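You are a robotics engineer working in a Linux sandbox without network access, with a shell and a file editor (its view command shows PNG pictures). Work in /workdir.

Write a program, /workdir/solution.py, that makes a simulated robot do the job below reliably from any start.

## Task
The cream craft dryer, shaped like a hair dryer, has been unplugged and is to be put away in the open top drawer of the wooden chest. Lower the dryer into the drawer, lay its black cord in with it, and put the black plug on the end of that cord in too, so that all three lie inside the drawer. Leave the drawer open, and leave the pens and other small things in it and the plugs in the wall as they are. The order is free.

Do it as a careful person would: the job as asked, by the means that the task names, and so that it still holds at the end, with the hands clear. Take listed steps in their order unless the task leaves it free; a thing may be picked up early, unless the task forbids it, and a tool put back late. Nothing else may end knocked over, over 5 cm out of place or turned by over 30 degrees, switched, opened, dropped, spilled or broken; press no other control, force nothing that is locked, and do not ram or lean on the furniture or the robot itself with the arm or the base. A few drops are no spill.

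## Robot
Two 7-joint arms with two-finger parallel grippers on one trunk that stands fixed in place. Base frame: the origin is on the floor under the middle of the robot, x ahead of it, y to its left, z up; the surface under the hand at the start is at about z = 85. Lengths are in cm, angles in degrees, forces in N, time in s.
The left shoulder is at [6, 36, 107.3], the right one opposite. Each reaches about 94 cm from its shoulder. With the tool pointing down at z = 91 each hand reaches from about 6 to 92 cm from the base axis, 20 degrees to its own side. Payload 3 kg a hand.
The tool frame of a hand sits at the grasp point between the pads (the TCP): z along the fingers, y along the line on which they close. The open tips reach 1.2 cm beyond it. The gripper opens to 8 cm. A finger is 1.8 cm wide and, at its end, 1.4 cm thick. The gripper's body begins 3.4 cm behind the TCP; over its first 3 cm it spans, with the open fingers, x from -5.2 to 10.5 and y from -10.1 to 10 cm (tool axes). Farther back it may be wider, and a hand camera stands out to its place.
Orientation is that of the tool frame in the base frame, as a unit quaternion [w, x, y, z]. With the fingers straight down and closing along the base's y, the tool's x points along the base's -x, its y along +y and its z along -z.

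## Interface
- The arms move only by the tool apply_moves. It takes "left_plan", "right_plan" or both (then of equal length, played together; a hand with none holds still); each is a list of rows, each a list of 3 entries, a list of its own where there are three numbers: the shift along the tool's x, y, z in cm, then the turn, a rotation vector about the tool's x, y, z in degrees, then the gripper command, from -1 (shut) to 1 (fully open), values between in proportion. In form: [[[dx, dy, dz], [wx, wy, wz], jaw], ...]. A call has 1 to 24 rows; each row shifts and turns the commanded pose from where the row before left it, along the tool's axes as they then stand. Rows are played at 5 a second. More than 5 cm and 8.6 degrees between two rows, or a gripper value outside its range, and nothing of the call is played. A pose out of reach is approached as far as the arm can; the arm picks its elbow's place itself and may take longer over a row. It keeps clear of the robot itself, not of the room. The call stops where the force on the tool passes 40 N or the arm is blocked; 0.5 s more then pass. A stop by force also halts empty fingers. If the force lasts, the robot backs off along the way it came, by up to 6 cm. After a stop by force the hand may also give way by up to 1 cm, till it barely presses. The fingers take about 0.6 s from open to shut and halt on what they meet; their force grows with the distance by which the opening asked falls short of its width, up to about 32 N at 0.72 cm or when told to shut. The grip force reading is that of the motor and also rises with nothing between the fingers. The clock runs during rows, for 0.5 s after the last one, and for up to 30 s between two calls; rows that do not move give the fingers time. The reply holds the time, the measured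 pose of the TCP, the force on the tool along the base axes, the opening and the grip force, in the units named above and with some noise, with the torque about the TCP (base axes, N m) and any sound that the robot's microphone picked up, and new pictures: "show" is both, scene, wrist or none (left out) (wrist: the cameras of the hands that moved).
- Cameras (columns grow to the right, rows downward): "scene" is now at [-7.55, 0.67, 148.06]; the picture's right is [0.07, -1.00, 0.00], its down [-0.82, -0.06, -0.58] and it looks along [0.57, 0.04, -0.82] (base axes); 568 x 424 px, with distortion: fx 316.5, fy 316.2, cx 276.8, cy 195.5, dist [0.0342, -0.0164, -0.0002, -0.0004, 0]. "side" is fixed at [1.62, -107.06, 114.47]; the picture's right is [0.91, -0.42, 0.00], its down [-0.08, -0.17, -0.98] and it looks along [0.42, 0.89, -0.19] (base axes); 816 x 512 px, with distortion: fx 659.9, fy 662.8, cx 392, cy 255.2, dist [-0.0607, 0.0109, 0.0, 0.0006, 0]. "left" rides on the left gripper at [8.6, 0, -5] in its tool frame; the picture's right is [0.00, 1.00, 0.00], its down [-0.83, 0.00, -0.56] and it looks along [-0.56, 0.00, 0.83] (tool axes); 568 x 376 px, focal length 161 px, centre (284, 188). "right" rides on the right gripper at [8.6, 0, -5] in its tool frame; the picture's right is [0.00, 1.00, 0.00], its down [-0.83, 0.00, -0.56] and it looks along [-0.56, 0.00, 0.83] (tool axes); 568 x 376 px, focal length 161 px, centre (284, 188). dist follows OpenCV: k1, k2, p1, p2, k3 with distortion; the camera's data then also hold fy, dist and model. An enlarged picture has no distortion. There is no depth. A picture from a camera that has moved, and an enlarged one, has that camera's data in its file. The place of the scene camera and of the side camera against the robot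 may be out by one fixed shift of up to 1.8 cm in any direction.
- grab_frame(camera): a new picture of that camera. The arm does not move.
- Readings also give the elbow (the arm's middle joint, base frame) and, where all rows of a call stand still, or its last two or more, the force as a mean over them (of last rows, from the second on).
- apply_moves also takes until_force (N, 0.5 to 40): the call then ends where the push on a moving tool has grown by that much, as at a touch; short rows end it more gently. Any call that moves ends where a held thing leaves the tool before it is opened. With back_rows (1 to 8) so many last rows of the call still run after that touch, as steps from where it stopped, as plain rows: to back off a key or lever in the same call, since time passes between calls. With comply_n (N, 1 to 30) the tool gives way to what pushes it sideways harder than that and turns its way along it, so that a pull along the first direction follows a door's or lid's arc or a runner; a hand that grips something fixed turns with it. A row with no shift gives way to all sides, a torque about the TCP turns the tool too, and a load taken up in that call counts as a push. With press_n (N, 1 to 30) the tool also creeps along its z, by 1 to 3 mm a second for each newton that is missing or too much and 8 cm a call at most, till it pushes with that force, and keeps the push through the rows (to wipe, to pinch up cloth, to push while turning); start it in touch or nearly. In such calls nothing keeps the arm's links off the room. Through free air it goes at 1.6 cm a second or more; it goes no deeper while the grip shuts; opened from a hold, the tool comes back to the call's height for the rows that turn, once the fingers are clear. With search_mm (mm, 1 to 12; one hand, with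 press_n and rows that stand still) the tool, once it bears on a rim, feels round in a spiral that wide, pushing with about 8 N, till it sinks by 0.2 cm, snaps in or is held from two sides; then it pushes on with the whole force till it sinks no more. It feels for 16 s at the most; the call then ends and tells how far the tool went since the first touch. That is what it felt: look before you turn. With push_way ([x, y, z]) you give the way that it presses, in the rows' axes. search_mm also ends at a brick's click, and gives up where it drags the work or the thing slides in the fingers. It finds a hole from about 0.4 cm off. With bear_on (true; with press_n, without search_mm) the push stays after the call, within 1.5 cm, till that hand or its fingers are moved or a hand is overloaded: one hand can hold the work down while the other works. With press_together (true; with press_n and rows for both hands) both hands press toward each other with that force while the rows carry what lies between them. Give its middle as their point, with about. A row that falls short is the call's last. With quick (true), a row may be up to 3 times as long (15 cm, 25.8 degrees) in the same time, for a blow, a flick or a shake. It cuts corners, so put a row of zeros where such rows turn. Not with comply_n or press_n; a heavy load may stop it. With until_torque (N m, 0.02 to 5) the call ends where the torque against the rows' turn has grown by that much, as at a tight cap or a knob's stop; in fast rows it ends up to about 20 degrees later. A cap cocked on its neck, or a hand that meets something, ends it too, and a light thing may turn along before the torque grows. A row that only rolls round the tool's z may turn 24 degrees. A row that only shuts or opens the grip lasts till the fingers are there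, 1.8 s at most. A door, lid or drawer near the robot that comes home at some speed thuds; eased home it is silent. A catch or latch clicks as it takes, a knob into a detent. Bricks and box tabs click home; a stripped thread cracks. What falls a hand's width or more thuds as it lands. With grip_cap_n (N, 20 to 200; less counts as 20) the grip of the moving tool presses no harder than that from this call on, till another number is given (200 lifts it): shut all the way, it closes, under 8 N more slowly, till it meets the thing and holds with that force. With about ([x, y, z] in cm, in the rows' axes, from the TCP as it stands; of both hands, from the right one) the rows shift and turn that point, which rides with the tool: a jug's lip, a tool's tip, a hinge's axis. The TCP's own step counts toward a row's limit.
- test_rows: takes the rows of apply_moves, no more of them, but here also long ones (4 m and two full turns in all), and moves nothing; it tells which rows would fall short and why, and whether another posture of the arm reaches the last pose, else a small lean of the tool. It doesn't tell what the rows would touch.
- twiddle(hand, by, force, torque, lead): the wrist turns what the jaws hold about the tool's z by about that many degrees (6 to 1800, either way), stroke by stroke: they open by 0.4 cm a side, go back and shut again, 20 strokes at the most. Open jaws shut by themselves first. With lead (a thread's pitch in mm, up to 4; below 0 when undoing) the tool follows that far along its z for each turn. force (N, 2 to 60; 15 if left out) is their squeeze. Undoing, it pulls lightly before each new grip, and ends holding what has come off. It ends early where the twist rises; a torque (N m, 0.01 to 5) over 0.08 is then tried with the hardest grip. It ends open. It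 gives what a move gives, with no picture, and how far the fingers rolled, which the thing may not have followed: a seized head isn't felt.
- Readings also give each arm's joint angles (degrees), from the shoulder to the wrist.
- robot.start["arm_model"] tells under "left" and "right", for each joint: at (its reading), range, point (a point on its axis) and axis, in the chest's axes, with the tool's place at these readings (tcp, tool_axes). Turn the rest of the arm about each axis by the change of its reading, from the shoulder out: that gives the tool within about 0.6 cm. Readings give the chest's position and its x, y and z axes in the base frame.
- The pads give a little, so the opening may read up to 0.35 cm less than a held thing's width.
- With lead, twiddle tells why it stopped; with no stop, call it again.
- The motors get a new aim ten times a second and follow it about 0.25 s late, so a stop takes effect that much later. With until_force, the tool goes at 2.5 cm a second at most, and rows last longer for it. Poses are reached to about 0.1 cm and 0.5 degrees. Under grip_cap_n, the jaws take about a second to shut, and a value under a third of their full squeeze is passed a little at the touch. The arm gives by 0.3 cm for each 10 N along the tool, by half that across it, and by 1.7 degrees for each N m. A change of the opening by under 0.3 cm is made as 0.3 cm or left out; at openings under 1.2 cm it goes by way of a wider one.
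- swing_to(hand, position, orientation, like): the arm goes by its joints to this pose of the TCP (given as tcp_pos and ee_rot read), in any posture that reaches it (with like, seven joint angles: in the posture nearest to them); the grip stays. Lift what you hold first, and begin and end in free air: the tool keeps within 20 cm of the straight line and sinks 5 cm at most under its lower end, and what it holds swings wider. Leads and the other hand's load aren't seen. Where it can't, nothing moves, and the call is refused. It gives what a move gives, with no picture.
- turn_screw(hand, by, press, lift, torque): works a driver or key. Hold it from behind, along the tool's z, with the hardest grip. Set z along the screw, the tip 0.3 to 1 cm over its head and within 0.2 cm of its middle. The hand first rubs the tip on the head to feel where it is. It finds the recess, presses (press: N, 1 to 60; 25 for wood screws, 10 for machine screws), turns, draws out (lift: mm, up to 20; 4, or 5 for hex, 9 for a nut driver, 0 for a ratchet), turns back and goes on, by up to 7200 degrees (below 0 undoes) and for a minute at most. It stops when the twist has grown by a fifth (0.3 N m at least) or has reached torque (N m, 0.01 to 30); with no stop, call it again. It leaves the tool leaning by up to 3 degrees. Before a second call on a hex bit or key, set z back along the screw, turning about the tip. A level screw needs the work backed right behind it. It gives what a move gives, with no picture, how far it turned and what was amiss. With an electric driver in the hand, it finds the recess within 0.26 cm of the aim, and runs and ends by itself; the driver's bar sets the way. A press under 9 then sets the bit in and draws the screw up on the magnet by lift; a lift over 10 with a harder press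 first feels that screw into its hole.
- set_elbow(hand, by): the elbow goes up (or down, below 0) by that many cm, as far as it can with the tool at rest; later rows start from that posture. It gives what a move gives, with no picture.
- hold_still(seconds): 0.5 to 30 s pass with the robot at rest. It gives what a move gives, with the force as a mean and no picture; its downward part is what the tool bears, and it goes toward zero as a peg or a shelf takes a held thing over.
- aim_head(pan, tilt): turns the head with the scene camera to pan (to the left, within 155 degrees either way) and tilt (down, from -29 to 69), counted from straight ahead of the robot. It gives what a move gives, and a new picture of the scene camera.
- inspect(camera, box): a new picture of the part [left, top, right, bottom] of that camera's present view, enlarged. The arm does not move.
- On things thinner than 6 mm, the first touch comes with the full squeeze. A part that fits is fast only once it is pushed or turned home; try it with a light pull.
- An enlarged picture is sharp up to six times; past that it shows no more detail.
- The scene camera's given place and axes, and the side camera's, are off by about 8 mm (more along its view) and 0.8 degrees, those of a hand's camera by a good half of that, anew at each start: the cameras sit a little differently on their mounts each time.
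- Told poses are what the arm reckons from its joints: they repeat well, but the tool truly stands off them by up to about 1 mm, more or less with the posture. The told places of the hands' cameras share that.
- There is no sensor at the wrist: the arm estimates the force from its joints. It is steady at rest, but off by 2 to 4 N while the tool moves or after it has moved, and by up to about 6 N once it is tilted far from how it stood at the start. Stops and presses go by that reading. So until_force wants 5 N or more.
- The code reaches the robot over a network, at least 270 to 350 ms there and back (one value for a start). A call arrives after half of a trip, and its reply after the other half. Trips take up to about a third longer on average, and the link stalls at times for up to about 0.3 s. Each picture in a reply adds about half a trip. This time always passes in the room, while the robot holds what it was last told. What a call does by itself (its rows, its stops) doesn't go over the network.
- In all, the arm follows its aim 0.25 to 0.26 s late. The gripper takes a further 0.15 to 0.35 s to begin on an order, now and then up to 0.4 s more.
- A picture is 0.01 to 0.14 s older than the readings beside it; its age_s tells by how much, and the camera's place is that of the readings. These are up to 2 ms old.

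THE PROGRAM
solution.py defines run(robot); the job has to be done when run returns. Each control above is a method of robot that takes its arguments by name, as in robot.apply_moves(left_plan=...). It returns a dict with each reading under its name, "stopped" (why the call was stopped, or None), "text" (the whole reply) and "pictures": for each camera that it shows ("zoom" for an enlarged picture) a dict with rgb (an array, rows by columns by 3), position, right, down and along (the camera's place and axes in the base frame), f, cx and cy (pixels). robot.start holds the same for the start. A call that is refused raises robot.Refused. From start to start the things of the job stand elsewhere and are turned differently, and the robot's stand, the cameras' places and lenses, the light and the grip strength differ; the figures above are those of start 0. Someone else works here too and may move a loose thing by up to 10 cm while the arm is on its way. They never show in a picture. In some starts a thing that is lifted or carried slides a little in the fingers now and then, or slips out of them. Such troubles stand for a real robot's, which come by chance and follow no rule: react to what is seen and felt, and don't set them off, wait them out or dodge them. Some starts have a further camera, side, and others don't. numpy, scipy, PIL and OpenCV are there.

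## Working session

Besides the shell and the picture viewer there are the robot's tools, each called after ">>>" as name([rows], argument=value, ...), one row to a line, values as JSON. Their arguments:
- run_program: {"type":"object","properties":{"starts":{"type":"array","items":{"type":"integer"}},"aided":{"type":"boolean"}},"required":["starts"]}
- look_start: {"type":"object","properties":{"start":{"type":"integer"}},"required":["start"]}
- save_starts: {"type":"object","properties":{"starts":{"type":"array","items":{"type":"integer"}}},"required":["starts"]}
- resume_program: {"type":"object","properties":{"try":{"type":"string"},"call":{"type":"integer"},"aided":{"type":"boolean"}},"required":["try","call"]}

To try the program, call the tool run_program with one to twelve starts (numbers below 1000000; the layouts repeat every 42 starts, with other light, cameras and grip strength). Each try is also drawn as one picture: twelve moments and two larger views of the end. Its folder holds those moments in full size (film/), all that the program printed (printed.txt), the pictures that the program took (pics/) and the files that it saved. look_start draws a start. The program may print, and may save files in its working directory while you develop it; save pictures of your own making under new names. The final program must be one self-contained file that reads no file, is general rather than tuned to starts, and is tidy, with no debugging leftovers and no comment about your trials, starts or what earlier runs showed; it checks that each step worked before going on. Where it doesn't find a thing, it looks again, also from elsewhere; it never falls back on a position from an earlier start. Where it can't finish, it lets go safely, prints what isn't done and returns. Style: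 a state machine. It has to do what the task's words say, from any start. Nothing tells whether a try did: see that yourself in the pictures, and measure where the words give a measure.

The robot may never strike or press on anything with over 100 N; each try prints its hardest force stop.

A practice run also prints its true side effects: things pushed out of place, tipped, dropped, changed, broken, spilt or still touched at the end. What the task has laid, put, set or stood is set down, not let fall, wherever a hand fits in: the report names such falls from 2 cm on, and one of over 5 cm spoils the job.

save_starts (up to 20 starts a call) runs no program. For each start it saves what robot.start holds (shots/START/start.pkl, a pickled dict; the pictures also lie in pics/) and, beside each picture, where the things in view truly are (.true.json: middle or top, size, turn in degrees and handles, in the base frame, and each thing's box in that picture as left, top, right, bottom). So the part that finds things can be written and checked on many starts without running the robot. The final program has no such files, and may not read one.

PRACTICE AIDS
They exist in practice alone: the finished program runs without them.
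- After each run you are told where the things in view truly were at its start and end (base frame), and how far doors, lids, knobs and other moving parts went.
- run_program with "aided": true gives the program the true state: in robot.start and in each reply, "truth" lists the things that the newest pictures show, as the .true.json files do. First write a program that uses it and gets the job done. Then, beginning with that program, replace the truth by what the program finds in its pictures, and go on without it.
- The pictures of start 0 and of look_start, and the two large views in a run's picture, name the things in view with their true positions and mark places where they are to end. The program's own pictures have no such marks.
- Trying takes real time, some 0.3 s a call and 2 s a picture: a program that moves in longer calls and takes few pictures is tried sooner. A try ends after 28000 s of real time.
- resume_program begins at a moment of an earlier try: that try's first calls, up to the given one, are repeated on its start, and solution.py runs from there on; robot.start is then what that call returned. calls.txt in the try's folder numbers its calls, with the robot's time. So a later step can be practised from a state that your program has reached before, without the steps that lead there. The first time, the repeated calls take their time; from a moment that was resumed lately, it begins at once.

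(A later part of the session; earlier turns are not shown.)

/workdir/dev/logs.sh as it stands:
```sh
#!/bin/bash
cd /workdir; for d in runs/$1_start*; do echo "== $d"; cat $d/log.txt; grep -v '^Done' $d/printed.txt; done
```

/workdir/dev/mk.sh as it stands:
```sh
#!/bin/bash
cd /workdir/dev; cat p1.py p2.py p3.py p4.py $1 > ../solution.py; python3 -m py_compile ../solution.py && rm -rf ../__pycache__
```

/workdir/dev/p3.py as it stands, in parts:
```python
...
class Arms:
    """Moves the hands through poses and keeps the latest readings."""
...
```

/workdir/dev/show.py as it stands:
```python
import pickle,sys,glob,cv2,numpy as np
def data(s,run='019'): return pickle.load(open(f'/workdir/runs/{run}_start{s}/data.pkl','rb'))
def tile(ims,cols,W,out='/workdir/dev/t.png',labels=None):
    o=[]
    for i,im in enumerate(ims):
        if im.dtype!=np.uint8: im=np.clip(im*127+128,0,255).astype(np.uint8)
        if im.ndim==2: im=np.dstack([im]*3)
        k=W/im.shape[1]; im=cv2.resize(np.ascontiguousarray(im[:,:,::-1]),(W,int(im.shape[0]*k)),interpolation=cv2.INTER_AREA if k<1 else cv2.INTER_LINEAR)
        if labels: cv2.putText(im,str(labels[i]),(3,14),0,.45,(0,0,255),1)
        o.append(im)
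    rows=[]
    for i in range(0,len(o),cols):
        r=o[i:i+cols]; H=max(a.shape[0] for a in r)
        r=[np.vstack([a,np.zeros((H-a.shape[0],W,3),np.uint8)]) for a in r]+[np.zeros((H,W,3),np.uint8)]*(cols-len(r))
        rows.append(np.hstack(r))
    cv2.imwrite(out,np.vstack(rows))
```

>>> run_program(starts=[0,1,2,3,4,5,6,8,9,10,11,12], aided=true)

```text
start 0: the program ran to its end; ended at 144 s after 63 calls; force stops 0; side effects: none; picture: runs/026_start0/film.png
truly, at the start (base frame, cm): craft dryer middle [77.5, -15.1, 90.9], turned 0.0 degrees; top craft chest drawer inside top [49.2, 10.0, 63.6], turned -90.0 degrees; craft dryer cord middle [58.2, -11.3, 84.8]; craft dryer plug middle [56.4, 14.1, 87.1], turned 18.0 degrees; light box power button middle [63.8, -24.5, 87.2], slid to -0.0 (shut 0.0, open 0.2); dryer switch middle [73.8, -17.8, 91.5], slid to 0.0 (shut 0.0, open 1.4); light box middle [77.8, -8.0, 86.1], turned -90.0 degrees; rubber stamp middle [65.0, 50.0, 88.9], turned 0.0 degrees; desk lamp middle [80.9, 40.0, 107.8], turned -90.0 degrees; desk lamp switch middle [88.1, 35.3, 87.2], slid to -0.0 (shut 0.0, open 0.2); eraser middle [51.9, -17.1, 64.1], turned -91.0 degrees; desk fan vanes middle [81.1, -59.0, 111.5], turned to 0.0 degrees (shut 0.0, open 180.0); desk fan speed dial middle [78.3, -59.0, 89.7], turned to 0.0 degrees (shut 0.0, open 120.0); desk fan middle [85.3, -59.0, 104.9], turned -90.0 degrees; highlighter middle [61.1, -5.3, 64.4], turned -95.0 degrees
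truly, at the end (base frame, cm): craft dryer middle [49.7, -12.2, 67.1], turned -2.0 degrees; top craft chest drawer inside top [49.2, 10.0, 63.6], turned -90.0 degrees; craft dryer cord middle [47.5, 5.4, 65.1]; craft dryer plug middle [50.6, 35.9, 65.4], turned 25.0 degrees; rubber stamp middle [65.0, 50.0, 88.9], turned 0.0 degrees
truly, parts that move: light box power button slides from 0 (shut) to 2 (open) mm: -0 at the start, -0 to -0 on the way, -0 at the end; dryer switch slides from 0 (shut) to 14 (open) mm: 0 at the start, 0 to 0 on the way, -0 at the end; desk lamp switch slides from 0 (shut) to 2 (open) mm: -0 at the start, -0 to -0 on the way, -0 at the end; desk fan vanes turns from 0 (shut) to 180 (open) degrees: 0 at the start, 0 to 0 on the way, 0 at the end; desk fan speed dial turns from 0 (shut) to 120 (open) degrees: 0 at the start, 0 to 0 on the way, 0 at the end; top craft chest drawer slides from 0 (shut) to 393 (open) mm: 300 at the start, 300 to 300 on the way, 300 at the end; middle craft chest drawer slides from 0 (shut) to 393 (open) mm: 0 at the start, 0 to 0 on the way, 0 at the end
Done: the dryer, its cord and its plug lie inside the drawer.

start 1: the program ran to its end; ended at 157 s after 70 calls; force stops 0; side effects: none; picture: runs/026_start1/film.png
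truly, at the start (base frame, cm): craft dryer middle [82.5, -5.1, 90.9], turned 0.0 degrees; top craft chest drawer inside top [54.2, 20.0, 63.6], turned -90.0 degrees; craft dryer cord middle [65.6, 4.4, 87.3]; craft dryer plug middle [77.6, 32.4, 86.9], turned 21.0 degrees; light box power button middle [68.8, -14.5, 87.2], slid to -0.0 (shut 0.0, open 0.2); dryer switch middle [78.8, -7.8, 91.5], slid to 0.0 (shut 0.0, open 1.4); light box middle [82.8, 2.0, 86.1], turned -90.0 degrees; desk fan vanes middle [86.1, -49.0, 111.5], turned to 0.0 degrees (shut 0.0, open 180.0); desk fan speed dial middle [83.3, -49.0, 89.7], turned to 0.0 degrees (shut 0.0, open 120.0); desk fan middle [90.3, -49.0, 104.9], turned -90.0 degrees; light box plug middle [108.8, -14.0, 100.0], turned -90.0 degrees; rubber stamp middle [70.0, 60.0, 88.9], turned 0.0 degrees; eraser middle [56.9, -7.1, 64.1], turned -91.0 degrees; light box cord middle [105.0, -9.0, 87.8]
truly, at the end (base frame, cm): craft dryer middle [54.2, -2.8, 67.2], turned 0.0 degrees; top craft chest drawer inside top [54.2, 20.0, 63.6], turned -90.0 degrees; craft dryer cord middle [45.1, 11.7, 65.1]; craft dryer plug middle [53.8, 43.7, 65.5], turned 72.0 degrees
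truly, parts that move: light box power button slides from 0 (shut) to 2 (open) mm: -0 at the start, -0 to -0 on the way, -0 at the end; dryer switch slides from 0 (shut) to 14 (open) mm: 0 at the start, 0 to 0 on the way, 0 at the end; desk fan vanes turns from 0 (shut) to 180 (open) degrees: 0 at the start, 0 to 0 on the way, 0 at the end; desk fan speed dial turns from 0 (shut) to 120 (open) degrees: 0 at the start, 0 to 0 on the way, 0 at the end; top craft chest drawer slides from 0 (shut) to 393 (open) mm: 300 at the start, 300 to 300 on the way, 300 at the end; desk lamp switch slides from 0 (shut) to 2 (open) mm: -0 at the start, -0 to -0 on the way, -0 at the end; middle craft chest drawer slides from 0 (shut) to 393 (open) mm: 0 at the start, 0 to 0 on the way, 0 at the end
Done: the dryer, its cord and its plug lie inside the drawer.

start 2: the program ran to its end; ended at 133 s after 58 calls; force stops 0; side effects: none; picture: runs/026_start2/film.png
truly, at the start (base frame, cm): craft dryer middle [82.5, -15.1, 90.9], turned 0.0 degrees; top craft chest drawer inside top [54.2, 10.0, 63.6], turned -90.0 degrees; craft dryer cord middle [73.1, 2.5, 87.1]; craft dryer plug middle [78.8, 23.9, 86.9], turned 99.0 degrees; light box power button middle [68.8, -24.5, 87.2], slid to -0.0 (shut 0.0, open 0.2); dryer switch middle [78.8, -17.8, 91.5], slid to 0.0 (shut 0.0, open 1.4); rubber stamp middle [70.0, 50.0, 88.9], turned 0.0 degrees; desk lamp middle [85.9, 40.0, 107.8], turned -90.0 degrees; light box middle [82.8, -8.0, 86.1], turned -90.0 degrees; desk lamp switch middle [93.1, 35.3, 87.2], slid to -0.0 (shut 0.0, open 0.2); art brush middle [66.3, 18.5, 64.0], turned -89.0 degrees; eraser middle [56.9, -17.1, 64.1], turned -91.0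 degrees; eraser middle [65.8, 42.0, 64.1], turned -61.0 degrees; top craft chest drawer middle [47.5, 10.0, 68.1], slid to 30.0 (shut 0.0, open 39.3); highlighter middle [66.1, -5.3, 64.4], turned -95.0 degrees
truly, at the end (base frame, cm): craft dryer middle [54.5, -13.0, 67.2], turned 1.0 degrees; top craft chest drawer inside top [54.2, 10.0, 63.6], turned -90.0 degrees; craft dryer cord middle [48.5, 6.8, 64.3]; craft dryer plug middle [54.3, 31.3, 65.5], turned 117.0 degrees
truly, parts that move: light box power button slides from 0 (shut) to 2 (open) mm: -0 at the start, -0 to -0 on the way, -0 at the end; dryer switch slides from 0 (shut) to 14 (open) mm: 0 at the start, 0 to 0 on the way, 0 at the end; desk lamp switch slides from 0 (shut) to 2 (open) mm: -0 at the start, -0 to -0 on the way, -0 at the end; top craft chest drawer slides from 0 (shut) to 393 (open) mm: 300 at the start, 300 to 300 on the way, 300 at the end; middle craft chest drawer slides from 0 (shut) to 393 (open) mm: 0 at the start, 0 to 0 on the way, 0 at the end
Done: the dryer, its cord and its plug lie inside the drawer.

start 3: the program ran to its end; ended at 141 s after 65 calls; force stops 0; side effects: none; picture: runs/026_start3/film.png
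truly, at the start (base frame, cm): craft dryer middle [77.5, -10.1, 90.9], turned 0.0 degrees; top craft chest drawer inside top [49.2, 15.0, 63.6], turned -90.0 degrees; craft dryer cord middle [58.2, 4.8, 84.9]; craft dryer plug middle [58.6, 25.4, 87.0], turned 161.0 degrees; light box power button middle [63.8, -19.5, 87.2], slid to -0.0 (shut 0.0, open 0.2); dryer switch middle [73.8, -12.8, 91.5], slid to 0.0 (shut 0.0, open 1.4); rubber stamp middle [65.0, 55.0, 88.9], turned 0.0 degrees; light box middle [77.8, -3.0, 86.1], turned -90.0 degrees; desk lamp middle [80.9, 45.0, 107.8], turned -90.0 degrees; desk lamp switch middle [88.1, 40.3, 87.2], slid to -0.0 (shut 0.0, open 0.2); eraser middle [51.9, -12.1, 64.1], turned -91.0 degrees; highlighter middle [61.1, -0.3, 64.4], turned -95.0 degrees; light box cord middle [100.0, -14.0, 87.8]; light box plug middle [103.8, -19.0, 100.0], turned -90.0 degrees; eraser middle [60.8, 47.0, 64.1], turned -61.0 degrees; pencil middle [40.5, 36.2, 63.9], turned -121.0 degrees
truly, at the end (base frame, cm): craft dryer middle [49.6, -8.4, 67.2], turned 2.0 degrees; top craft chest drawer inside top [49.2, 15.0, 63.6], turned -90.0 degrees; craft dryer cord middle [39.0, 10.3, 64.3]; craft dryer plug middle [48.5, 37.8, 65.6], turned -161.0 degrees; rubber stamp middle [65.0, 55.0, 88.9], turned 0.0 degrees; pencil middle [39.2, 37.8, 63.9], turned -118.0 degrees
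truly, parts that move: light box power button slides from 0 (shut) to 2 (open) mm: -0 at the start, -0 to -0 on the way, -0 at the end; dryer switch slides from 0 (shut) to 14 (open) mm: 0 at the start, 0 to 0 on the way, 0 at the end; desk lamp switch slides from 0 (shut) to 2 (open) mm: -0 at the start, -0 to -0 on the way, -0 at the end; top craft chest drawer slides from 0 (shut) to 393 (open) mm: 300 at the start, 300 to 300 on the way, 300 at the end
Done: the dryer, its cord and its plug lie inside the drawer.

start 4: the program ran to its end; ended at 136 s after 58 calls; force stops 0; side effects: none; picture: runs/026_start4/film.png
truly, at the start (base frame, cm): craft dryer middle [77.5, -5.1, 90.9], turned 0.0 degrees; top craft chest drawer inside top [49.2, 20.0, 63.6], turned -90.0 degrees; craft dryer cord middle [56.4, 3.4, 81.4]; craft dryer plug middle [56.4, 33.6, 86.9], turned -14.0 degrees; light box power button middle [63.8, -14.5, 87.2], slid to -0.0 (shut 0.0, open 0.2); dryer switch middle [73.8, -7.8, 91.5], slid to 0.0 (shut 0.0, open 1.4); light box middle [77.8, 2.0, 86.1], turned -90.0 degrees; desk fan vanes middle [81.1, -49.0, 111.5], turned to 0.0 degrees (shut 0.0, open 180.0); desk fan speed dial middle [78.3, -49.0, 89.7], turned to 0.0 degrees (shut 0.0, open 120.0); light box plug middle [103.8, -14.0, 100.0], turned -90.0 degrees; desk fan middle [85.3, -49.0, 104.9], turned -90.0 degrees; light box cord middle [100.0, -9.0, 87.8]; rubber stamp middle [65.0, 60.0, 88.9], turned 0.0 degrees
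truly, at the end (base frame, cm): craft dryer middle [49.3, -2.6, 67.2], turned 0.0 degrees; top craft chest drawer inside top [49.2, 20.0, 63.6], turned -90.0 degrees; craft dryer cord middle [43.5, 13.9, 66.2]; craft dryer plug middle [49.3, 46.3, 65.3], turned 33.0 degrees; rubber stamp middle [65.0, 60.0, 88.9], turned 0.0 degrees; pencil middle [40.5, 41.2, 63.9], turned -121.0 degrees
truly, parts that move: light box power button slides from 0 (shut) to 2 (open) mm: -0 at the start, -0 to -0 on the way, -0 at the end; dryer switch slides from 0 (shut) to 14 (open) mm: 0 at the start, 0 to 0 on the way, 0 at the end; desk fan vanes turns from 0 (shut) to 180 (open) degrees: 0 at the start, 0 to 0 on the way, 0 at the end; desk fan speed dial turns from 0 (shut) to 120 (open) degrees: 0 at the start, 0 to 0 on the way, 0 at the end; top craft chest drawer slides from 0 (shut) to 393 (open) mm: 300 at the start, 300 to 300 on the way, 300 at the end; desk lamp switch slides from 0 (shut) to 2 (open) mm: -0 at the start, -0 to -0 on the way, -0 at the end
Done: the dryer, its cord and its plug lie inside the drawer.

start 5: the program ran to its end; ended at 136 s after 58 calls; force stops 0; side effects: none; picture: runs/026_start5/film.png
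truly, at the start (base frame, cm): craft dryer middle [77.5, -10.1, 90.9], turned 0.0 degrees; top craft chest drawer inside top [49.2, 15.0, 63.6], turned -90.0 degrees; craft dryer cord middle [58.3, 4.6, 85.1]; craft dryer plug middle [59.8, 24.8, 87.1], turned 165.0 degrees; dryer switch middle [73.8, -12.8, 91.5], slid to 0.0 (shut 0.0, open 1.4); light box power button middle [63.8, -19.5, 87.2], slid to -0.0 (shut 0.0, open 0.2); light box middle [77.8, -3.0, 86.1], turned -90.0 degrees; rubber stamp middle [65.0, 55.0, 88.9], turned 0.0 degrees; light box plug middle [103.8, -19.0, 100.0], turned -90.0 degrees; desk lamp middle [80.9, 45.0, 107.8], turned -90.0 degrees; light box cord middle [100.0, -14.0, 87.8]; desk fan vanes middle [81.1, -54.0, 111.5], turned to 0.0 degrees (shut 0.0, open 180.0); desk lamp switch middle [88.1, 40.3, 87.2], slid to -0.0 (shut 0.0, open 0.2); top craft chest drawer middle [42.5, 15.0, 68.1], slid to 30.0 (shut 0.0, open 39.3)
truly, at the end (base frame, cm): craft dryer middle [49.6, -7.9, 67.2], turned 0.0 degrees; top craft chest drawer inside top [49.2, 15.0, 63.6], turned -90.0 degrees; craft dryer cord middle [39.0, 10.8, 64.3]; craft dryer plug middle [48.8, 37.5, 65.6], turned -167.0 degrees; rubber stamp middle [65.0, 55.0, 88.9], turned 0.0 degrees; pencil middle [40.9, 39.3, 63.9], turned -123.0 degrees
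truly, parts that move: dryer switch slides from 0 (shut) to 14 (open) mm: 0 at the start, 0 to 0 on the way, 0 at the end; light box power button slides from 0 (shut) to 2 (open) mm: -0 at the start, -0 to -0 on the way, -0 at the end; desk fan vanes turns from 0 (shut) to 180 (open) degrees: 0 at the start, 0 to 0 on the way, 0 at the end; desk lamp switch slides from 0 (shut) to 2 (open) mm: -0 at the start, -0 to -0 on the way, -0 at the end; top craft chest drawer slides from 0 (shut) to 393 (open) mm: 300 at the start, 300 to 300 on the way, 300 at the end; middle craft chest drawer slides from 0 (shut) to 393 (open) mm: 0 at the start, 0 to 0 on the way, 0 at the end
Done: the dryer, its cord and its plug lie inside the drawer.

start 6: the program ran to its end; ended at 134 s after 57 calls; force stops 0; side effects: none; picture: runs/026_start6/film.png
truly, at the start (base frame, cm): craft dryer middle [77.5, -10.1, 90.9], turned 0.0 degrees; top craft chest drawer inside top [49.2, 15.0, 63.6], turned -90.0 degrees; craft dryer cord middle [73.5, 5.7, 87.2]; craft dryer plug middle [84.7, 28.4, 86.9], turned 86.0 degrees; dryer switch middle [73.8, -12.8, 91.5], slid to 0.0 (shut 0.0, open 1.4); light box power button middle [63.8, -19.5, 87.2], slid to -0.0 (shut 0.0, open 0.2); light box middle [77.8, -3.0, 86.1], turned -90.0 degrees; desk lamp middle [80.9, 45.0, 107.8], turned -90.0 degrees; rubber stamp middle [65.0, 55.0, 88.9], turned 0.0 degrees; light box plug middle [103.8, -19.0, 100.0], turned -90.0 degrees; desk lamp switch middle [88.1, 40.3, 87.2], slid to -0.0 (shut 0.0, open 0.2); light box cord middle [100.0, -14.0, 87.8]; desk fan vanes middle [81.1, -54.0, 111.5], turned to 0.0 degrees (shut 0.0, open 180.0); desk lamp cord middle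 [98.8, 25.9, 87.7]; desk lamp plug middle [103.8, 21.0, 100.0], turned -90.0 degrees; desk fan speed dial middle [78.3, -54.0, 89.7], turned to 0.0 degrees (shut 0.0, open 120.0)
truly, at the end (base frame, cm): craft dryer middle [49.5, -8.3, 67.2], turned 0.0 degrees; top craft chest drawer inside top [49.2, 15.0, 63.6], turned -90.0 degrees; craft dryer cord middle [43.5, 10.1, 64.5]; craft dryer plug middle [48.2, 38.4, 65.5], turned 97.0 degrees; rubber stamp middle [65.0, 55.0, 88.9], turned 0.0 degrees
truly, parts that move: dryer switch slides from 0 (shut) to 14 (open) mm: 0 at the start, 0 to 0 on the way, 0 at the end; light box power button slides from 0 (shut) to 2 (open) mm: -0 at the start, -0 to -0 on the way, -0 at the end; desk lamp switch slides from 0 (shut) to 2 (open) mm: -0 at the start, -0 to -0 on the way, -0 at the end; desk fan vanes turns from 0 (shut) to 180 (open) degrees: 0 at the start, 0 to 0 on the way, 0 at the end; desk fan speed dial turns from 0 (shut) to 120 (open) degrees: 0 at the start, 0 to 0 on the way, 0 at the end; top craft chest drawer slides from 0 (shut) to 393 (open) mm: 300 at the start, 300 to 300 on the way, 300 at the end
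Done: the dryer, its cord and its plug lie inside the drawer.

start 8: the program ran to its end; ended at 127 s after 57 calls; force stops 0; side effects: none; picture: runs/026_start8/film.png
truly, at the start (base frame, cm): craft dryer middle [77.5, -10.1, 90.9], turned 0.0 degrees; top craft chest drawer inside top [49.2, 15.0, 63.6], turned -90.0 degrees; craft dryer cord middle [66.4, 6.9, 87.0]; craft dryer plug middle [74.5, 26.5, 86.9], turned 138.0 degrees; light box power button middle [63.8, -19.5, 87.2], slid to -0.0 (shut 0.0, open 0.2); dryer switch middle [73.8, -12.8, 91.5], slid to 0.0 (shut 0.0, open 1.4); light box middle [77.8, -3.0, 86.1], turned -90.0 degrees; eraser middle [51.9, -12.1, 64.1], turned -91.0 degrees; rubber stamp middle [65.0, 55.0, 88.9], turned 0.0 degrees; highlighter middle [61.1, -0.3, 64.4], turned -95.0 degrees
truly, at the end (base frame, cm): craft dryer middle [49.4, -7.4, 67.2], turned 0.0 degrees; top craft chest drawer inside top [49.2, 15.0, 63.6], turned -90.0 degrees; craft dryer cord middle [43.5, 12.7, 64.2]; craft dryer plug middle [50.7, 36.3, 65.5], turned 139.0 degrees; rubber stamp middle [65.0, 55.0, 88.9], turned 0.0 degrees
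truly, parts that move: light box power button slides from 0 (shut) to 2 (open) mm: -0 at the start, -0 to -0 on the way, -0 at the end; dryer switch slides from 0 (shut) to 14 (open) mm: 0 at the start, 0 to 0 on the way, 0 at the end; top craft chest drawer slides from 0 (shut) to 393 (open) mm: 300 at the start, 300 to 300 on the way, 300 at the end; desk lamp switch slides from 0 (shut) to 2 (open) mm: -0 at the start, -0 to -0 on the way, -0 at the end; middle craft chest drawer slides from 0 (shut) to 393 (open) mm: 0 at the start, 0 to 0 on the way, 0 at the end
Done: the dryer, its cord and its plug lie inside the drawer.

start 9: the program ran to its end; ended at 139 s after 57 calls; force stops 0; side effects: none; picture: runs/026_start9/film.png
truly, at the start (base frame, cm): craft dryer middle [77.5, -10.1, 90.9], turned 0.0 degrees; top craft chest drawer inside top [49.2, 15.0, 63.6], turned -90.0 degrees; craft dryer cord middle [62.7, -2.1, 86.9]; craft dryer plug middle [76.8, 26.2, 87.0], turned -1.0 degrees; dryer switch middle [73.8, -12.8, 91.5], slid to 0.0 (shut 0.0, open 1.4); light box power button middle [63.8, -19.5, 87.2], slid to -0.0 (shut 0.0, open 0.2); light box middle [77.8, -3.0, 86.1], turned -90.0 degrees; rubber stamp middle [65.0, 55.0, 88.9], turned 0.0 degrees; desk lamp middle [80.9, 45.0, 107.8], turned -90.0 degrees; desk lamp switch middle [88.1, 40.3, 87.2], slid to -0.0 (shut 0.0, open 0.2); light box plug middle [103.8, -19.0, 100.0], turned -90.0 degrees
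truly, at the end (base frame, cm): craft dryer middle [49.6, -7.5, 67.2], turned 0.0 degrees; top craft chest drawer inside top [49.2, 15.0, 63.6], turned -90.0 degrees; craft dryer cord middle [43.7, 7.3, 64.8]; craft dryer plug middle [49.4, 39.4, 65.5], turned 56.0 degrees; rubber stamp middle [65.0, 55.0, 88.9], turned 0.0 degrees
truly, parts that move: dryer switch slides from 0 (shut) to 14 (open) mm: 0 at the start, 0 to 0 on the way, 0 at the end; light box power button slides from 0 (shut) to 2 (open) mm: -0 at the start, -0 to -0 on the way, -0 at the end; desk lamp switch slides from 0 (shut) to 2 (open) mm: -0 at the start, -0 to -0 on the way, -0 at the end; top craft chest drawer slides from 0 (shut) to 393 (open) mm: 300 at the start, 300 to 300 on the way, 300 at the end; middle craft chest drawer slides from 0 (shut) to 393 (open) mm: 0 at the start, 0 to 0 on the way, 0 at the end
Done: the dryer, its cord and its plug lie inside the drawer.

start 10: the program ran to its end; ended at 301 s after 145 calls; force stops 1, the hardest at 53 N; side effects: dryer cord is still touched; dryer plug does not stay where it was left; dryer does not stay where it was left; picture: runs/026_start10/film.png
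truly, at the start (base frame, cm): craft dryer middle [82.5, -10.1, 90.9], turned 0.0 degrees; top craft chest drawer inside top [54.2, 15.0, 63.6], turned -90.0 degrees; craft dryer cord middle [61.5, 2.6, 82.0]; craft dryer plug middle [62.1, 28.8, 86.6], turned -113.0 degrees; top craft chest drawer middle [47.5, 15.0, 68.1], slid to 30.0 (shut 0.0, open 39.3); rubber stamp middle [70.0, 55.0, 88.9], turned 0.0 degrees; desk lamp middle [85.9, 45.0, 107.8], turned -90.0 degrees; marker pen middle [55.4, 9.4, 64.5], turned -88.0 degrees; art brush middle [66.3, 23.5, 64.0], turned -89.0 degrees
truly, at the end (base frame, cm): craft dryer middle [19.2, -48.6, 66.2], turned 118.0 degrees; top craft chest drawer inside top [54.5, 15.0, 63.6], turned -90.0 degrees; craft dryer cord middle [22.4, -51.1, 92.6]; craft dryer plug middle [30.2, -44.4, 67.1], turned 38.0 degrees; dryer switch middle [19.8, -52.5, 68.7], slid to 0.0 (shut 0.0, open 1.4)
truly, parts that move: top craft chest drawer slides from 0 (shut) to 393 (open) mm: 300 at the start, 296.7 to 300.1 on the way, 296.7 at the end; light box power button slides from 0 (shut) to 2 (open) mm: -0 at the start, -0 to -0 on the way, -0 at the end; dryer switch slides from 0 (shut) to 14 (open) mm: 0 at the start, 0 to 0.1 on the way, 0 at the end; desk lamp switch slides from 0 (shut) to 2 (open) mm: -0 at the start, -0 to -0 on the way, -0 at the end
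Not done. Not seen inside the drawer: cord, dryer

start 11: the program ran to its end; ended at 127 s after 57 calls; force stops 0; side effects: none; picture: runs/026_start11/film.png
truly, at the start (base frame, cm): craft dryer middle [77.5, -10.1, 90.9], turned 0.0 degrees; top craft chest drawer inside top [49.2, 15.0, 63.6], turned -90.0 degrees; craft dryer cord middle [57.4, 1.5, 82.2]; craft dryer plug middle [63.1, 28.6, 86.9], turned -91.0 degrees; dryer switch middle [73.8, -12.8, 91.5], slid to 0.0 (shut 0.0, open 1.4); light box power button middle [63.8, -19.5, 87.2], slid to -0.0 (shut 0.0, open 0.2); light box middle [77.8, -3.0, 86.1], turned -90.0 degrees; rubber stamp middle [65.0, 55.0, 88.9], turned 0.0 degrees; desk lamp middle [80.9, 45.0, 107.8], turned -90.0 degrees
truly, at the end (base frame, cm): craft dryer middle [48.4, -7.7, 67.2], turned 0.0 degrees; top craft chest drawer inside top [49.2, 15.0, 63.6], turned -90.0 degrees; craft dryer cord middle [37.0, 9.2, 65.8]; craft dryer plug middle [51.0, 38.7, 65.3], turned -85.0 degrees; rubber stamp middle [65.0, 55.0, 88.9], turned 0.0 degrees
truly, parts that move: dryer switch slides from 0 (shut) to 14 (open) mm: 0 at the start, 0 to 0 on the way, 0 at the end; light box power button slides from 0 (shut) to 2 (open) mm: -0 at the start, -0 to -0 on the way, -0 at the end; top craft chest drawer slides from 0 (shut) to 393 (open) mm: 300 at the start, 300 to 300 on the way, 300 at the end; desk lamp switch slides from 0 (shut) to 2 (open) mm: -0 at the start, -0 to -0 on the way, -0 at the end; middle craft chest drawer slides from 0 (shut) to 393 (open) mm: 0 at the start, 0 to 0 on the way, 0 at the end
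Done: the dryer, its cord and its plug lie inside the drawer.

start 12: the program ran to its end; ended at 135 s after 58 calls; force stops 0; side effects: none; picture: runs/026_start12/film.png
truly, at the start (base frame, cm): craft dryer middle [82.5, -10.1, 90.9], turned 0.0 degrees; top craft chest drawer inside top [54.2, 15.0, 63.6], turned -90.0 degrees; craft dryer cord middle [63.4, 4.2, 85.0]; craft dryer plug middle [69.9, 27.6, 87.1], turned -139.0 degrees; rubber stamp middle [70.0, 55.0, 88.9], turned 0.0 degrees; top craft chest drawer middle [47.5, 15.0, 68.1], slid to 30.0 (shut 0.0, open 39.3)
truly, at the end (base frame, cm): craft dryer middle [54.1, -7.9, 67.2], turned 1.0 degrees; top craft chest drawer inside top [54.2, 15.0, 63.6], turned -90.0 degrees; craft dryer cord middle [42.6, 9.7, 65.0]; craft dryer plug middle [55.9, 38.5, 65.6], turned -116.0 degrees
truly, parts that move: top craft chest drawer slides from 0 (shut) to 393 (open) mm: 300 at the start, 300 to 300 on the way, 300 at the end; light box power button slides from 0 (shut) to 2 (open) mm: -0 at the start, -0 to -0 on the way, -0 at the end; dryer switch slides from 0 (shut) to 14 (open) mm: 0 at the start, 0 to 0 on the way, 0 at the end; desk lamp switch slides from 0 (shut) to 2 (open) mm: -0 at the start, -0 to -0 on the way, -0 at the end; middle craft chest drawer slides from 0 (shut) to 393 (open) mm: 0 at the start, 0 to 0 on the way, 0 at the end
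Done: the dryer, its cord and its plug lie inside the drawer.
```

```bash
cd /workdir/dev; ./logs.sh 026
```

```text
== runs/026_start0
  plug (0.8 3.9 2.3|-71 0 0) off [ 0.  -0.1  0.2] w 3.57 
  dryer (21.9 -20.2 6.4|-12 10 -4) off [0.2 0.  0.2] w 7.18 
  rel l (-5.3 24.7 -19.2|-15 4 -0) q5 4 gate -10 
  rel r (-6.1 -17.2 -16.7|0 10 -2) q5 -63 gate -10 
  d p SURVEY@13 p p p p TAKE_P@30 d d TAKE_D@37 CARRY@38 LOWER@39 SET_DO@51 p FIND@54 d FIND@56 CHECK@63 t=143
  END cordtop 67.2 plug (-5.0 25.8 -19.6|) ok
== runs/026_start1
  plug (18.0 12.1 1.8|-68 0 0) off [ 0.2 -0.7 -0.1] w 3.57 
  dryer (22.4 -19.7 6.6|0 18 0) off [0.  0.2 0.4] w 7.17 
  STOP 31 67.0 stopped in row 6 (right hand): the held thing left the tool; ('r', [19.5, -19.7, 11.0], [-0.2, 0.5, 10.3], 0.0)
  dryer (22.0 -19.7 6.5|1 18 0) off [-0.   0.2  0.3] w 7.17 
  rel l (-5.7 23.7 -19.5|-15 4 -0) q5 10 gate -10 
  rel r (-5.8 -17.3 -16.9|0 16 -1) q5 -69 gate -10 
  d p SURVEY@13 p p TAKE_P@24 d d TAKE_D@35 d FIND@37 d d TAKE_D@44 CARRY@45 LOWER@46 SET_DO@58 p FIND@61 d FIND@63 CHECK@70 t=157
  END cordtop 67.7 plug (-6.1 24.0 -19.5|) ok
== runs/026_start10
  plug (1.8 13.9 1.8|-25 0 0) off [-0.5  0.2  0.2] w 3.58 
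  dryer (22.7 -20.3 6.6|0 14 0) off [ 0.1 -0.1  0.4] w 7.2 
  rel l (-11.6 10.7 -17.3|-15 0 -0) q5 11 gate -12  pencil1 1.4 2;
  rel r (-11.5 -17.3 -16.7|-0 2 -0) q5 68 gate -12  pencil1 1.3 0;
  STOP 76 167.7 stopped in row 10 (right hand): the force on the tool passed ('r', [-22.3, -40.7, 19.5], [1.4, 1.6, -2.3], 7.99)
  d p SURVEY@13 p p TAKE_P@24 d d TAKE_D@31 CARRY@32 LOWER@33 SET_DO@39 LOWER@40 SET_DO@46 LOWER@47 SET_DO@53 LOWER@54 SET_DO@68 p FIND@71 !d !d !d !d !d !d !d !d !d FIND@80 !d !d !d !d FIND@88 !d !d !d !d !d FIND@96 !d !d !d !d !d !d FIND@104 !d !d !d !d !d !d FIND@112 !d !d !d !d FIND@120 !d !d !d !d !d FIND@128 !d !d !d !d !d FIND@136 !d !d !d !d !d !d FIND@144 GIVE_U@145 t=301
  END pencil1 1.3 -2; pencil0 1.5 -11; cordtop 112.9 plug (-24.0 -46.8 -10.1|) OUTSIDE cord dryer
Not done. Not seen inside the drawer: cord, dryer
== runs/026_start11
  plug (7.9 14.0 1.8|-1 0 0) off [-0.2  0.1 -0.1] w 3.56 
  dryer (22.5 -19.8 6.7|-0 10 0) off [0.2 0.  0.5] w 7.16 
  rel l (-5.6 24.7 -19.7|-1 4 0) q5 7 gate -10 
  rel r (-6.5 -17.3 -16.8|0 10 0) q5 -45 gate -10  pencil1 0.5 0;
  d p SURVEY@13 p p TAKE_P@24 d d TAKE_D@31 CARRY@32 LOWER@33 SET_DO@45 p FIND@48 d FIND@50 CHECK@57 t=127
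  END pencil1 0.5 0; cordtop 71.9 plug (-4.1 24.0 -19.7|) ok
== runs/026_start12
  plug (9.6 12.9 1.9|-51 0 0) off [-0.1  0.1 -0.2] w 3.57 
  dryer (22.3 -19.5 6.6|-1 14 0) off [0.1 0.2 0.4] w 7.17 
  rel l (-4.9 24.7 -19.7|-15 4 0) q5 4 gate -10 
  rel r (-6.2 -17.4 -16.8|-0 14 0) q5 70 gate -10 
  d p SURVEY@13 p p TAKE_P@24 d d TAKE_D@32 CARRY@33 LOWER@34 SET_DO@46 p FIND@49 d FIND@51 CHECK@58 t=135
  END cordtop 69.9 plug (-4.3 23.7 -19.4|) ok
== runs/026_start2
  plug (19.3 14.7 1.9|10 10 0) off [ 0.6 -0.  -0.2] w 4.16 
  dryer (22.3 -19.4 6.5|0 10 0) off [0.  0.  0.3] w 7.19 
  rel l (-6.0 23.7 -19.0|10 4 -0) q5 2 gate -10 
  rel r (-5.8 -17.3 -16.9|1 10 0) q5 -37 gate -10 
  d p SURVEY@13 p p TAKE_P@25 d d TAKE_D@32 CARRY@33 LOWER@34 SET_DO@46 p FIND@49 d FIND@51 CHECK@58 t=133
  END cordtop 65.6 plug (-5.8 22.0 -19.5|) ok
== runs/026_start3
  plug (3.5 10.6 2.0|-109 0 0) off [0.  0.3 0. ] w 3.56 
  dryer (22.4 -20.2 6.6|-1 10 0) off [ 0.2 -0.   0.4] w 7.18 
  rel l (-5.9 23.7 -19.5|-15 4 0) q5 5 gate -10 
  rel r (-5.7 -18.4 -16.8|1 10 0) q5 -50 gate -10  pencil1 2.1 3;
  d p SURVEY@13 p p p p TAKE_P@32 d d TAKE_D@39 CARRY@40 LOWER@41 SET_DO@53 p FIND@56 d FIND@58 CHECK@65 t=141
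  END pencil1 2.1 3; cordtop 65.8 plug (-6.8 22.8 -19.4|) ok
== runs/026_start4
  plug (1.3 13.1 1.8|-103 0 0) off [-0.1 -0.6 -0.1] w 3.56 
  dryer (22.4 -19.9 6.5|-1 10 0) off [0.2 0.1 0.3] w 7.16 
  rel l (-5.6 23.7 -19.6|-15 4 0) q5 17 gate -10 
  rel r (-5.8 -17.3 -17.1|-0 10 -0) q5 -53 gate -10 
  d p SURVEY@13 p p TAKE_P@25 d d TAKE_D@32 CARRY@33 LOWER@34 SET_DO@46 p FIND@49 d FIND@51 CHECK@58 t=136
  END cordtop 69.5 plug (-5.8 26.5 -19.7|) ok
== runs/026_start5
  plug (4.7 10.2 1.9|-102 0 0) off [ 0.1 -0.1 -0.2] w 3.6 
  dryer (22.5 -19.5 6.5|-0 10 0) off [0.2 0.  0.3] w 7.16 
  rel l (-5.5 23.7 -19.6|-15 4 -0) q5 9 gate -10 
  rel r (-5.5 -17.3 -17.1|0 10 -0) q5 -52 gate -10  pencil1 3.1 -2;
  d p SURVEY@13 p p TAKE_P@25 d d TAKE_D@32 CARRY@33 LOWER@34 SET_DO@46 p FIND@49 d FIND@51 CHECK@58 t=136
  END pencil1 3.1 -2; cordtop 66.0 plug (-6.3 23.0 -19.4|) ok
== runs/026_start6
  plug (30.2 13.4 2.1|-0 20 5) off [0.6 0.1 0.2] w 3.56 
  dryer (22.3 -20.2 6.4|-1 10 0) off [ 0.1 -0.   0.2] w 7.16 
  rel l (-6.1 23.6 -18.5|-0 5 -0) q5 6 gate -10 
  rel r (-5.8 -18.3 -17.2|-0 10 -0) q5 -56 gate -10 
  d p SURVEY@13 p p TAKE_P@24 d d TAKE_D@31 CARRY@32 LOWER@33 SET_DO@45 p FIND@48 d FIND@50 CHECK@57 t=134
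  END cordtop 65.9 plug (-7.0 23.3 -19.5|) ok
== runs/026_start8
  plug (19.8 12.1 1.8|48 0 0) off [ 0.5  0.7 -0.1] w 3.55 
  dryer (22.3 -20.0 6.5|-1 10 0) off [0.2 0.1 0.3] w 7.17 
  rel l (-5.9 22.7 -19.4|15 4 -0) q5 4 gate -10 
  rel r (-5.8 -17.3 -17.1|-0 10 0) q5 -50 gate -10 
  d p SURVEY@13 p p TAKE_P@24 d d TAKE_D@31 CARRY@32 LOWER@33 SET_DO@45 p FIND@48 d FIND@50 CHECK@57 t=126
  END cordtop 65.6 plug (-4.5 21.3 -19.5|) ok
== runs/026_start9
  plug (21.7 10.8 1.8|-90 0 0) off [-0.1 -0.6 -0.2] w 3.56 
  dryer (22.4 -19.8 6.4|-0 10 0) off [ 0.1 -0.   0.2] w 7.16 
  rel l (-5.8 23.7 -19.4|-15 4 -0) q5 8 gate -10 
  rel r (-5.7 -17.2 -17.2|0 10 0) q5 -45 gate -10 
  d p SURVEY@13 p p TAKE_P@24 d d TAKE_D@31 CARRY@32 LOWER@33 SET_DO@45 p FIND@48 d FIND@50 CHECK@57 t=139
  END cordtop 66.4 plug (-5.8 24.6 -19.5|) ok
```

View /workdir/runs/026_start10/film.png

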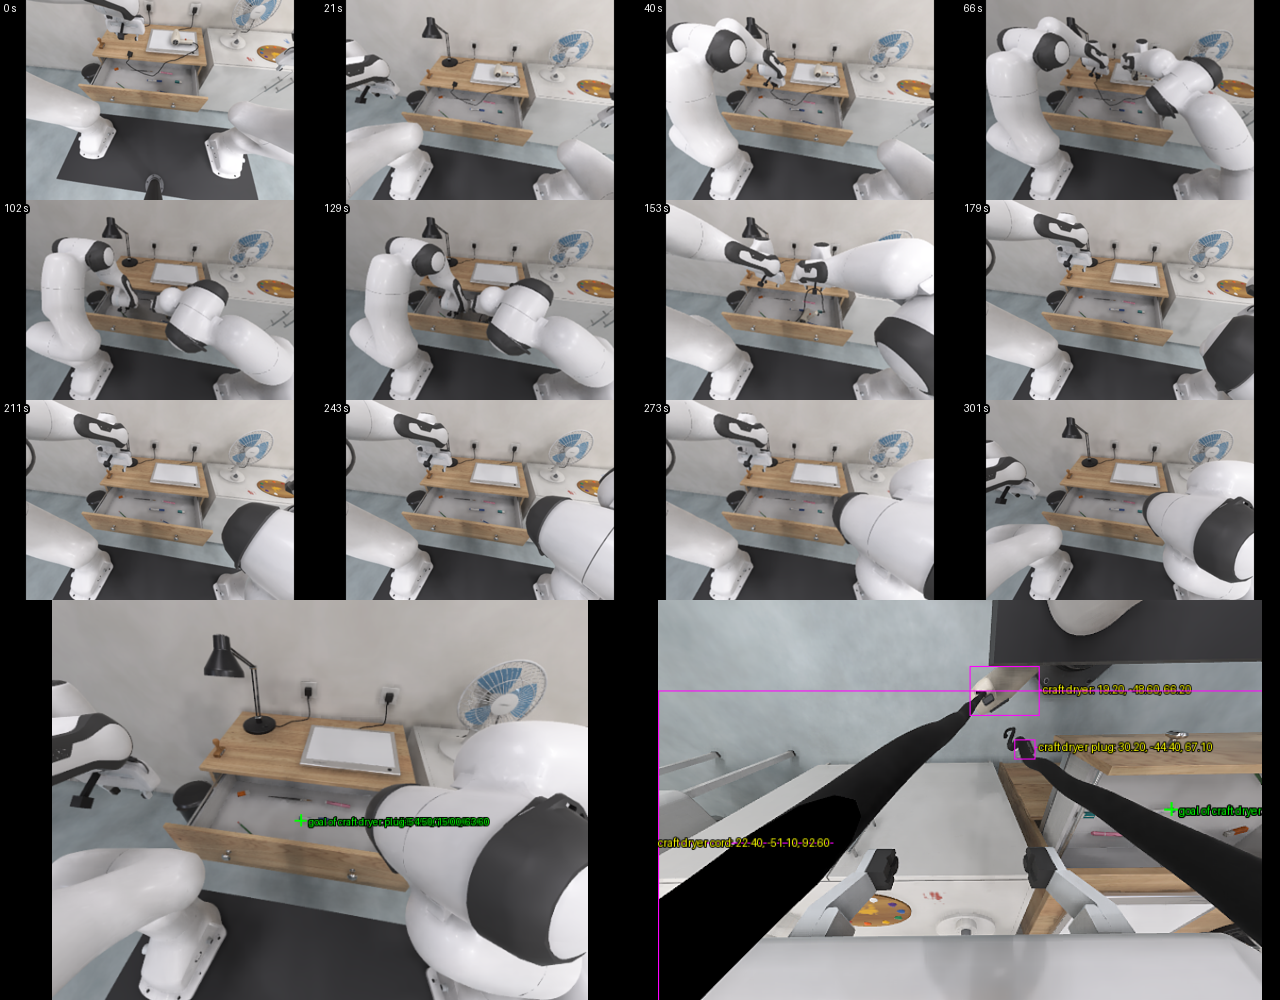

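```bash
cd /workdir/runs/026_start10; sed -n 30,80p calls.txt | cut -c1-150; ls pics | sed -n 15,45p | tr '\n' ' '; ls film | tr '\n' ' '
```

```text
30 62.5 s apply_moves
31 65.7 s apply_moves
32 76.5 s apply_moves
33 87.6 s apply_moves
34 91.0 s apply_moves
35 92.3 s hold_still
36 94.6 s apply_moves
37 95.9 s hold_still
38 97.2 s apply_moves
39 98.4 s hold_still
40 101.7 s apply_moves
41 105.0 s apply_moves
42 106.3 s hold_still
43 108.5 s apply_moves
44 109.8 s hold_still
45 111.1 s apply_moves
46 112.4 s hold_still
47 115.8 s apply_moves
48 118.8 s apply_moves
49 120.1 s hold_still
50 122.3 s apply_moves
51 123.6 s hold_still
52 124.8 s apply_moves
53 126.1 s hold_still
54 129.2 s apply_moves
55 132.1 s apply_moves
56 133.4 s hold_still
57 135.6 s apply_moves
58 136.9 s hold_still
59 138.2 s apply_moves
60 139.4 s hold_still
61 139.7 s grab_frame
62 141.4 s apply_moves
63 142.6 s apply_moves
64 144.2 s apply_moves
65 147.8 s apply_moves
66 148.1 s grab_frame
67 149.6 s apply_moves
68 153.2 s apply_moves
69 155.0 s apply_moves
70 155.3 s grab_frame
71 155.8 s inspect
72 158.1 s apply_moves
73 158.4 s grab_frame
74 163.8 s apply_moves
75 164.0 s grab_frame
76 167.7 s apply_moves
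77 169.0 s hold_still
78 169.3 s grab_frame
79 171.6 s apply_moves
80 171.9 s grab_frame
008_left.json 008_left.png 009_right.json 009_right.png 012_left.json 012_left.png 013_right.json 013_right.png 016_zoom.json 016_zoom.png 019_left.json 019_left.png 020_zoom.json 020_zoom.png 023_left.json 023_left.png 024_zoom.json 024_zoom.png 034_right.json 034_right.png 036_right.json 036_right.png 080_left.json 080_left.png 086_right.json 086_right.png 091_left.json 091_left.png 092_zoom.json 092_zoom.png 094_right.json 00_0s.png 01_21s.png 02_40s.png 03_66s.png 04_102s.png 05_129s.png 06_153s.png 07_179s.png 08_211s.png 09_243s.png 10_273s.png 11_301s.png 
```

```bash
cd /workdir/dev; cat tile.py; python3 - <<'EOF'
from tile import *
import cv2
d='../runs/026_start10/'
L=lambda f:cv2.imread(d+f)[...,::-1]
a=L('film/04_102s.png'); print(a.shape)
ims=[L('film/04_102s.png')[130:330,170:430],L('film/05_129s.png')[130:330,170:430],L('film/06_153s.png')[110:310,170:430],L('pics/024_zoom.png'),L('pics/080_left.png'),L('pics/086_right.png')]
tile(ims,3,500)
EOF
```

```text
import sys, cv2, numpy as np
out=sys.argv[1]; cols=int(sys.argv[2]); W=int(sys.argv[3]); fs=sys.argv[4:]
ims=[]
for f in fs:
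    im=cv2.imread(f); s=W/im.shape[1]; im=cv2.resize(im,(W,int(im.shape[0]*s)),interpolation=cv2.INTER_AREA if s<1 else cv2.INTER_CUBIC)
    p=f.split('/'); lab=(p[-3].split('_')[-1]+' ' if len(p)>2 else '')+p[-1][:-4]
    cv2.putText(im,lab,(3,14),0,0.45,(0,0,255),1); ims.append(im)
rows=[]
for i in range(0,len(ims),cols):
    r=ims[i:i+cols]; H=max(a.shape[0] for a in r)
    r=[np.vstack([a,np.zeros((H-a.shape[0],W,3),np.uint8)]) for a in r]
    while len(r)<cols: r.append(np.zeros((H,W,3),np.uint8))
    rows.append(np.hstack(r))
cv2.imwrite(out,np.vstack(rows))Traceback (most recent call last):
  File "<stdin>", line 1, in <module>
  File "/workdir/dev/tile.py", line 2, in <module>
    out=sys.argv[1]; cols=int(sys.argv[2]); W=int(sys.argv[3]); fs=sys.argv[4:]
        ~~~~~~~~^^^
IndexError: list index out of range
```

View /workdir/dev/t.png

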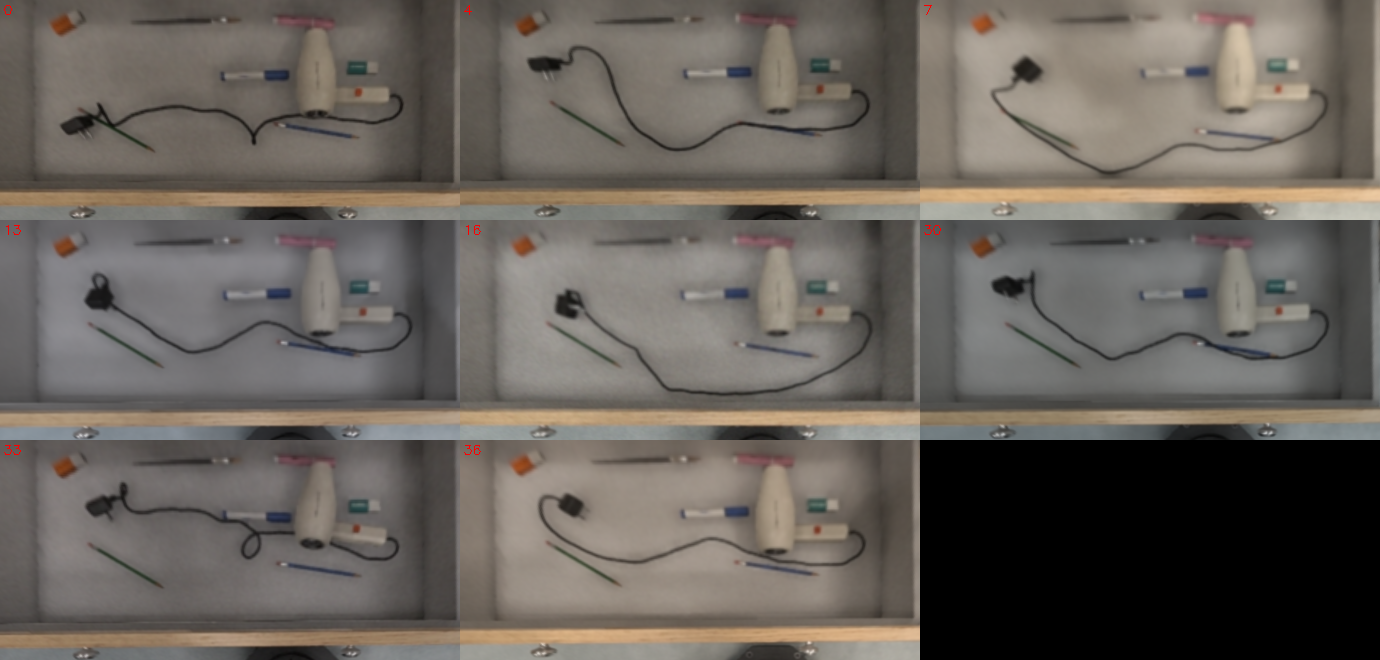

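```bash
cd /workdir/dev; python3 - <<'EOF'
from show import *
d='../runs/026_start10/'
L=lambda f:np.ascontiguousarray(cv2.imread(d+f)[...,::-1])
a=L('film/04_102s.png'); print(a.shape)
C=lambda a:np.ascontiguousarray(a[130:330,170:430])
ims=[C(L('film/04_102s.png')),C(L('film/05_129s.png')),C(L('film/06_153s.png')),L('pics/024_zoom.png'),L('pics/080_left.png'),L('pics/086_right.png')]
tile(ims,3,480,labels=list('abcdef'))
EOF
```

```text
(400, 640, 3)
```

View /workdir/dev/t.png

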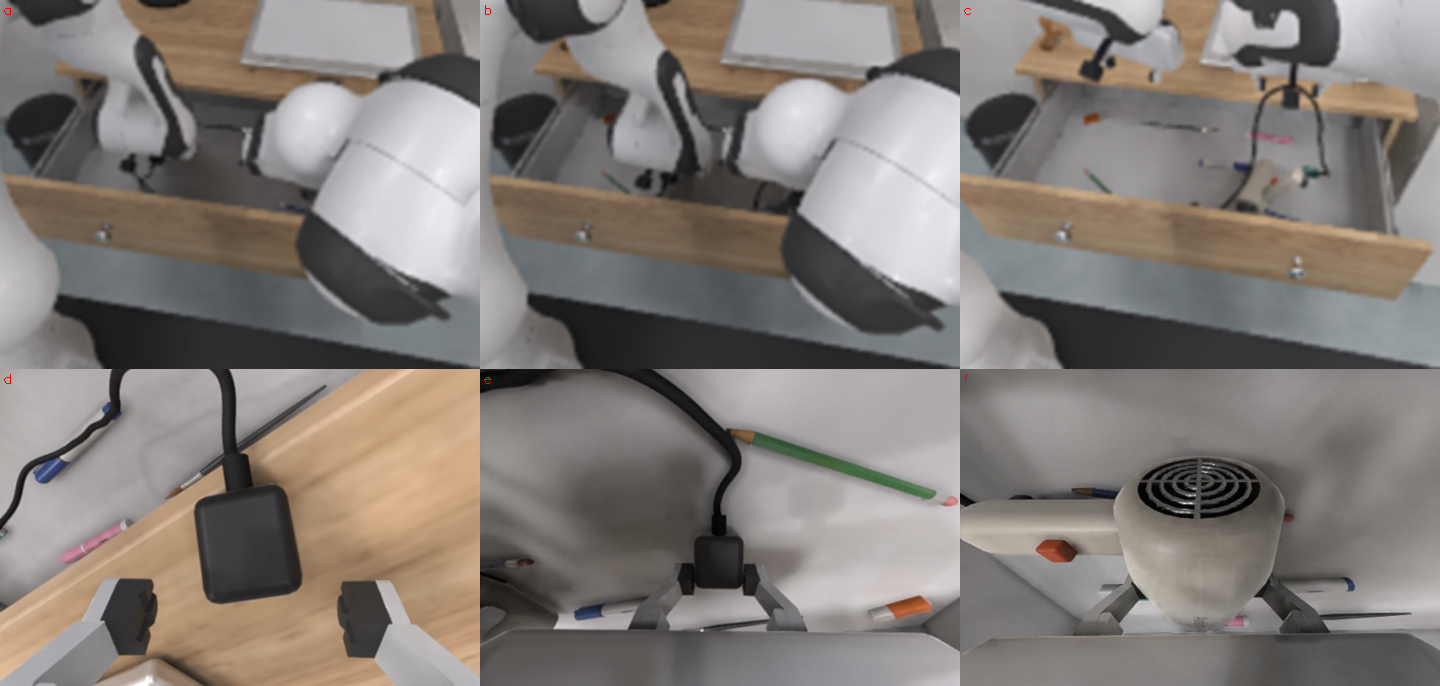

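```bash
cd /workdir/dev; cat > e4.py <<'EOF'

def run(robot):
    f=open('log.txt','w'); a=Arms(robot); a.opening={'left':0,'right':0}
    def rd(tag):
        o=a.reading; print(tag,o['stopped'],o['left_tcp_pos'],o['left_ft_force'],o['left_moment'],o['left_width'],o['left_joint angles'],'R',o['right_tcp_pos'],o['right_ft_force'],file=f)
    rd('start')
    o=robot.grab_frame(camera='left'); print([t for t in o['truth'] if 'plug' in t['name'] or 'cord' in t['name']],file=f)
    robot.grab_frame(camera='right'); robot.aim_head(pan=8,tilt=55)
    for i in range(9):
        a.reading=robot.apply_moves(left_plan=[[[0,0,0.5],[0,0,0],-1]]+[[[0,0,0],[0,0,0],-1]]*3,until_force=15); rd(i)
    o=robot.grab_frame(camera='left'); print([t for t in o['truth'] if 'plug' in t['name'] or 'cord' in t['name']],file=f)
    f.close()
EOF
./mk.sh e4.py
```

```text
(no output)
```

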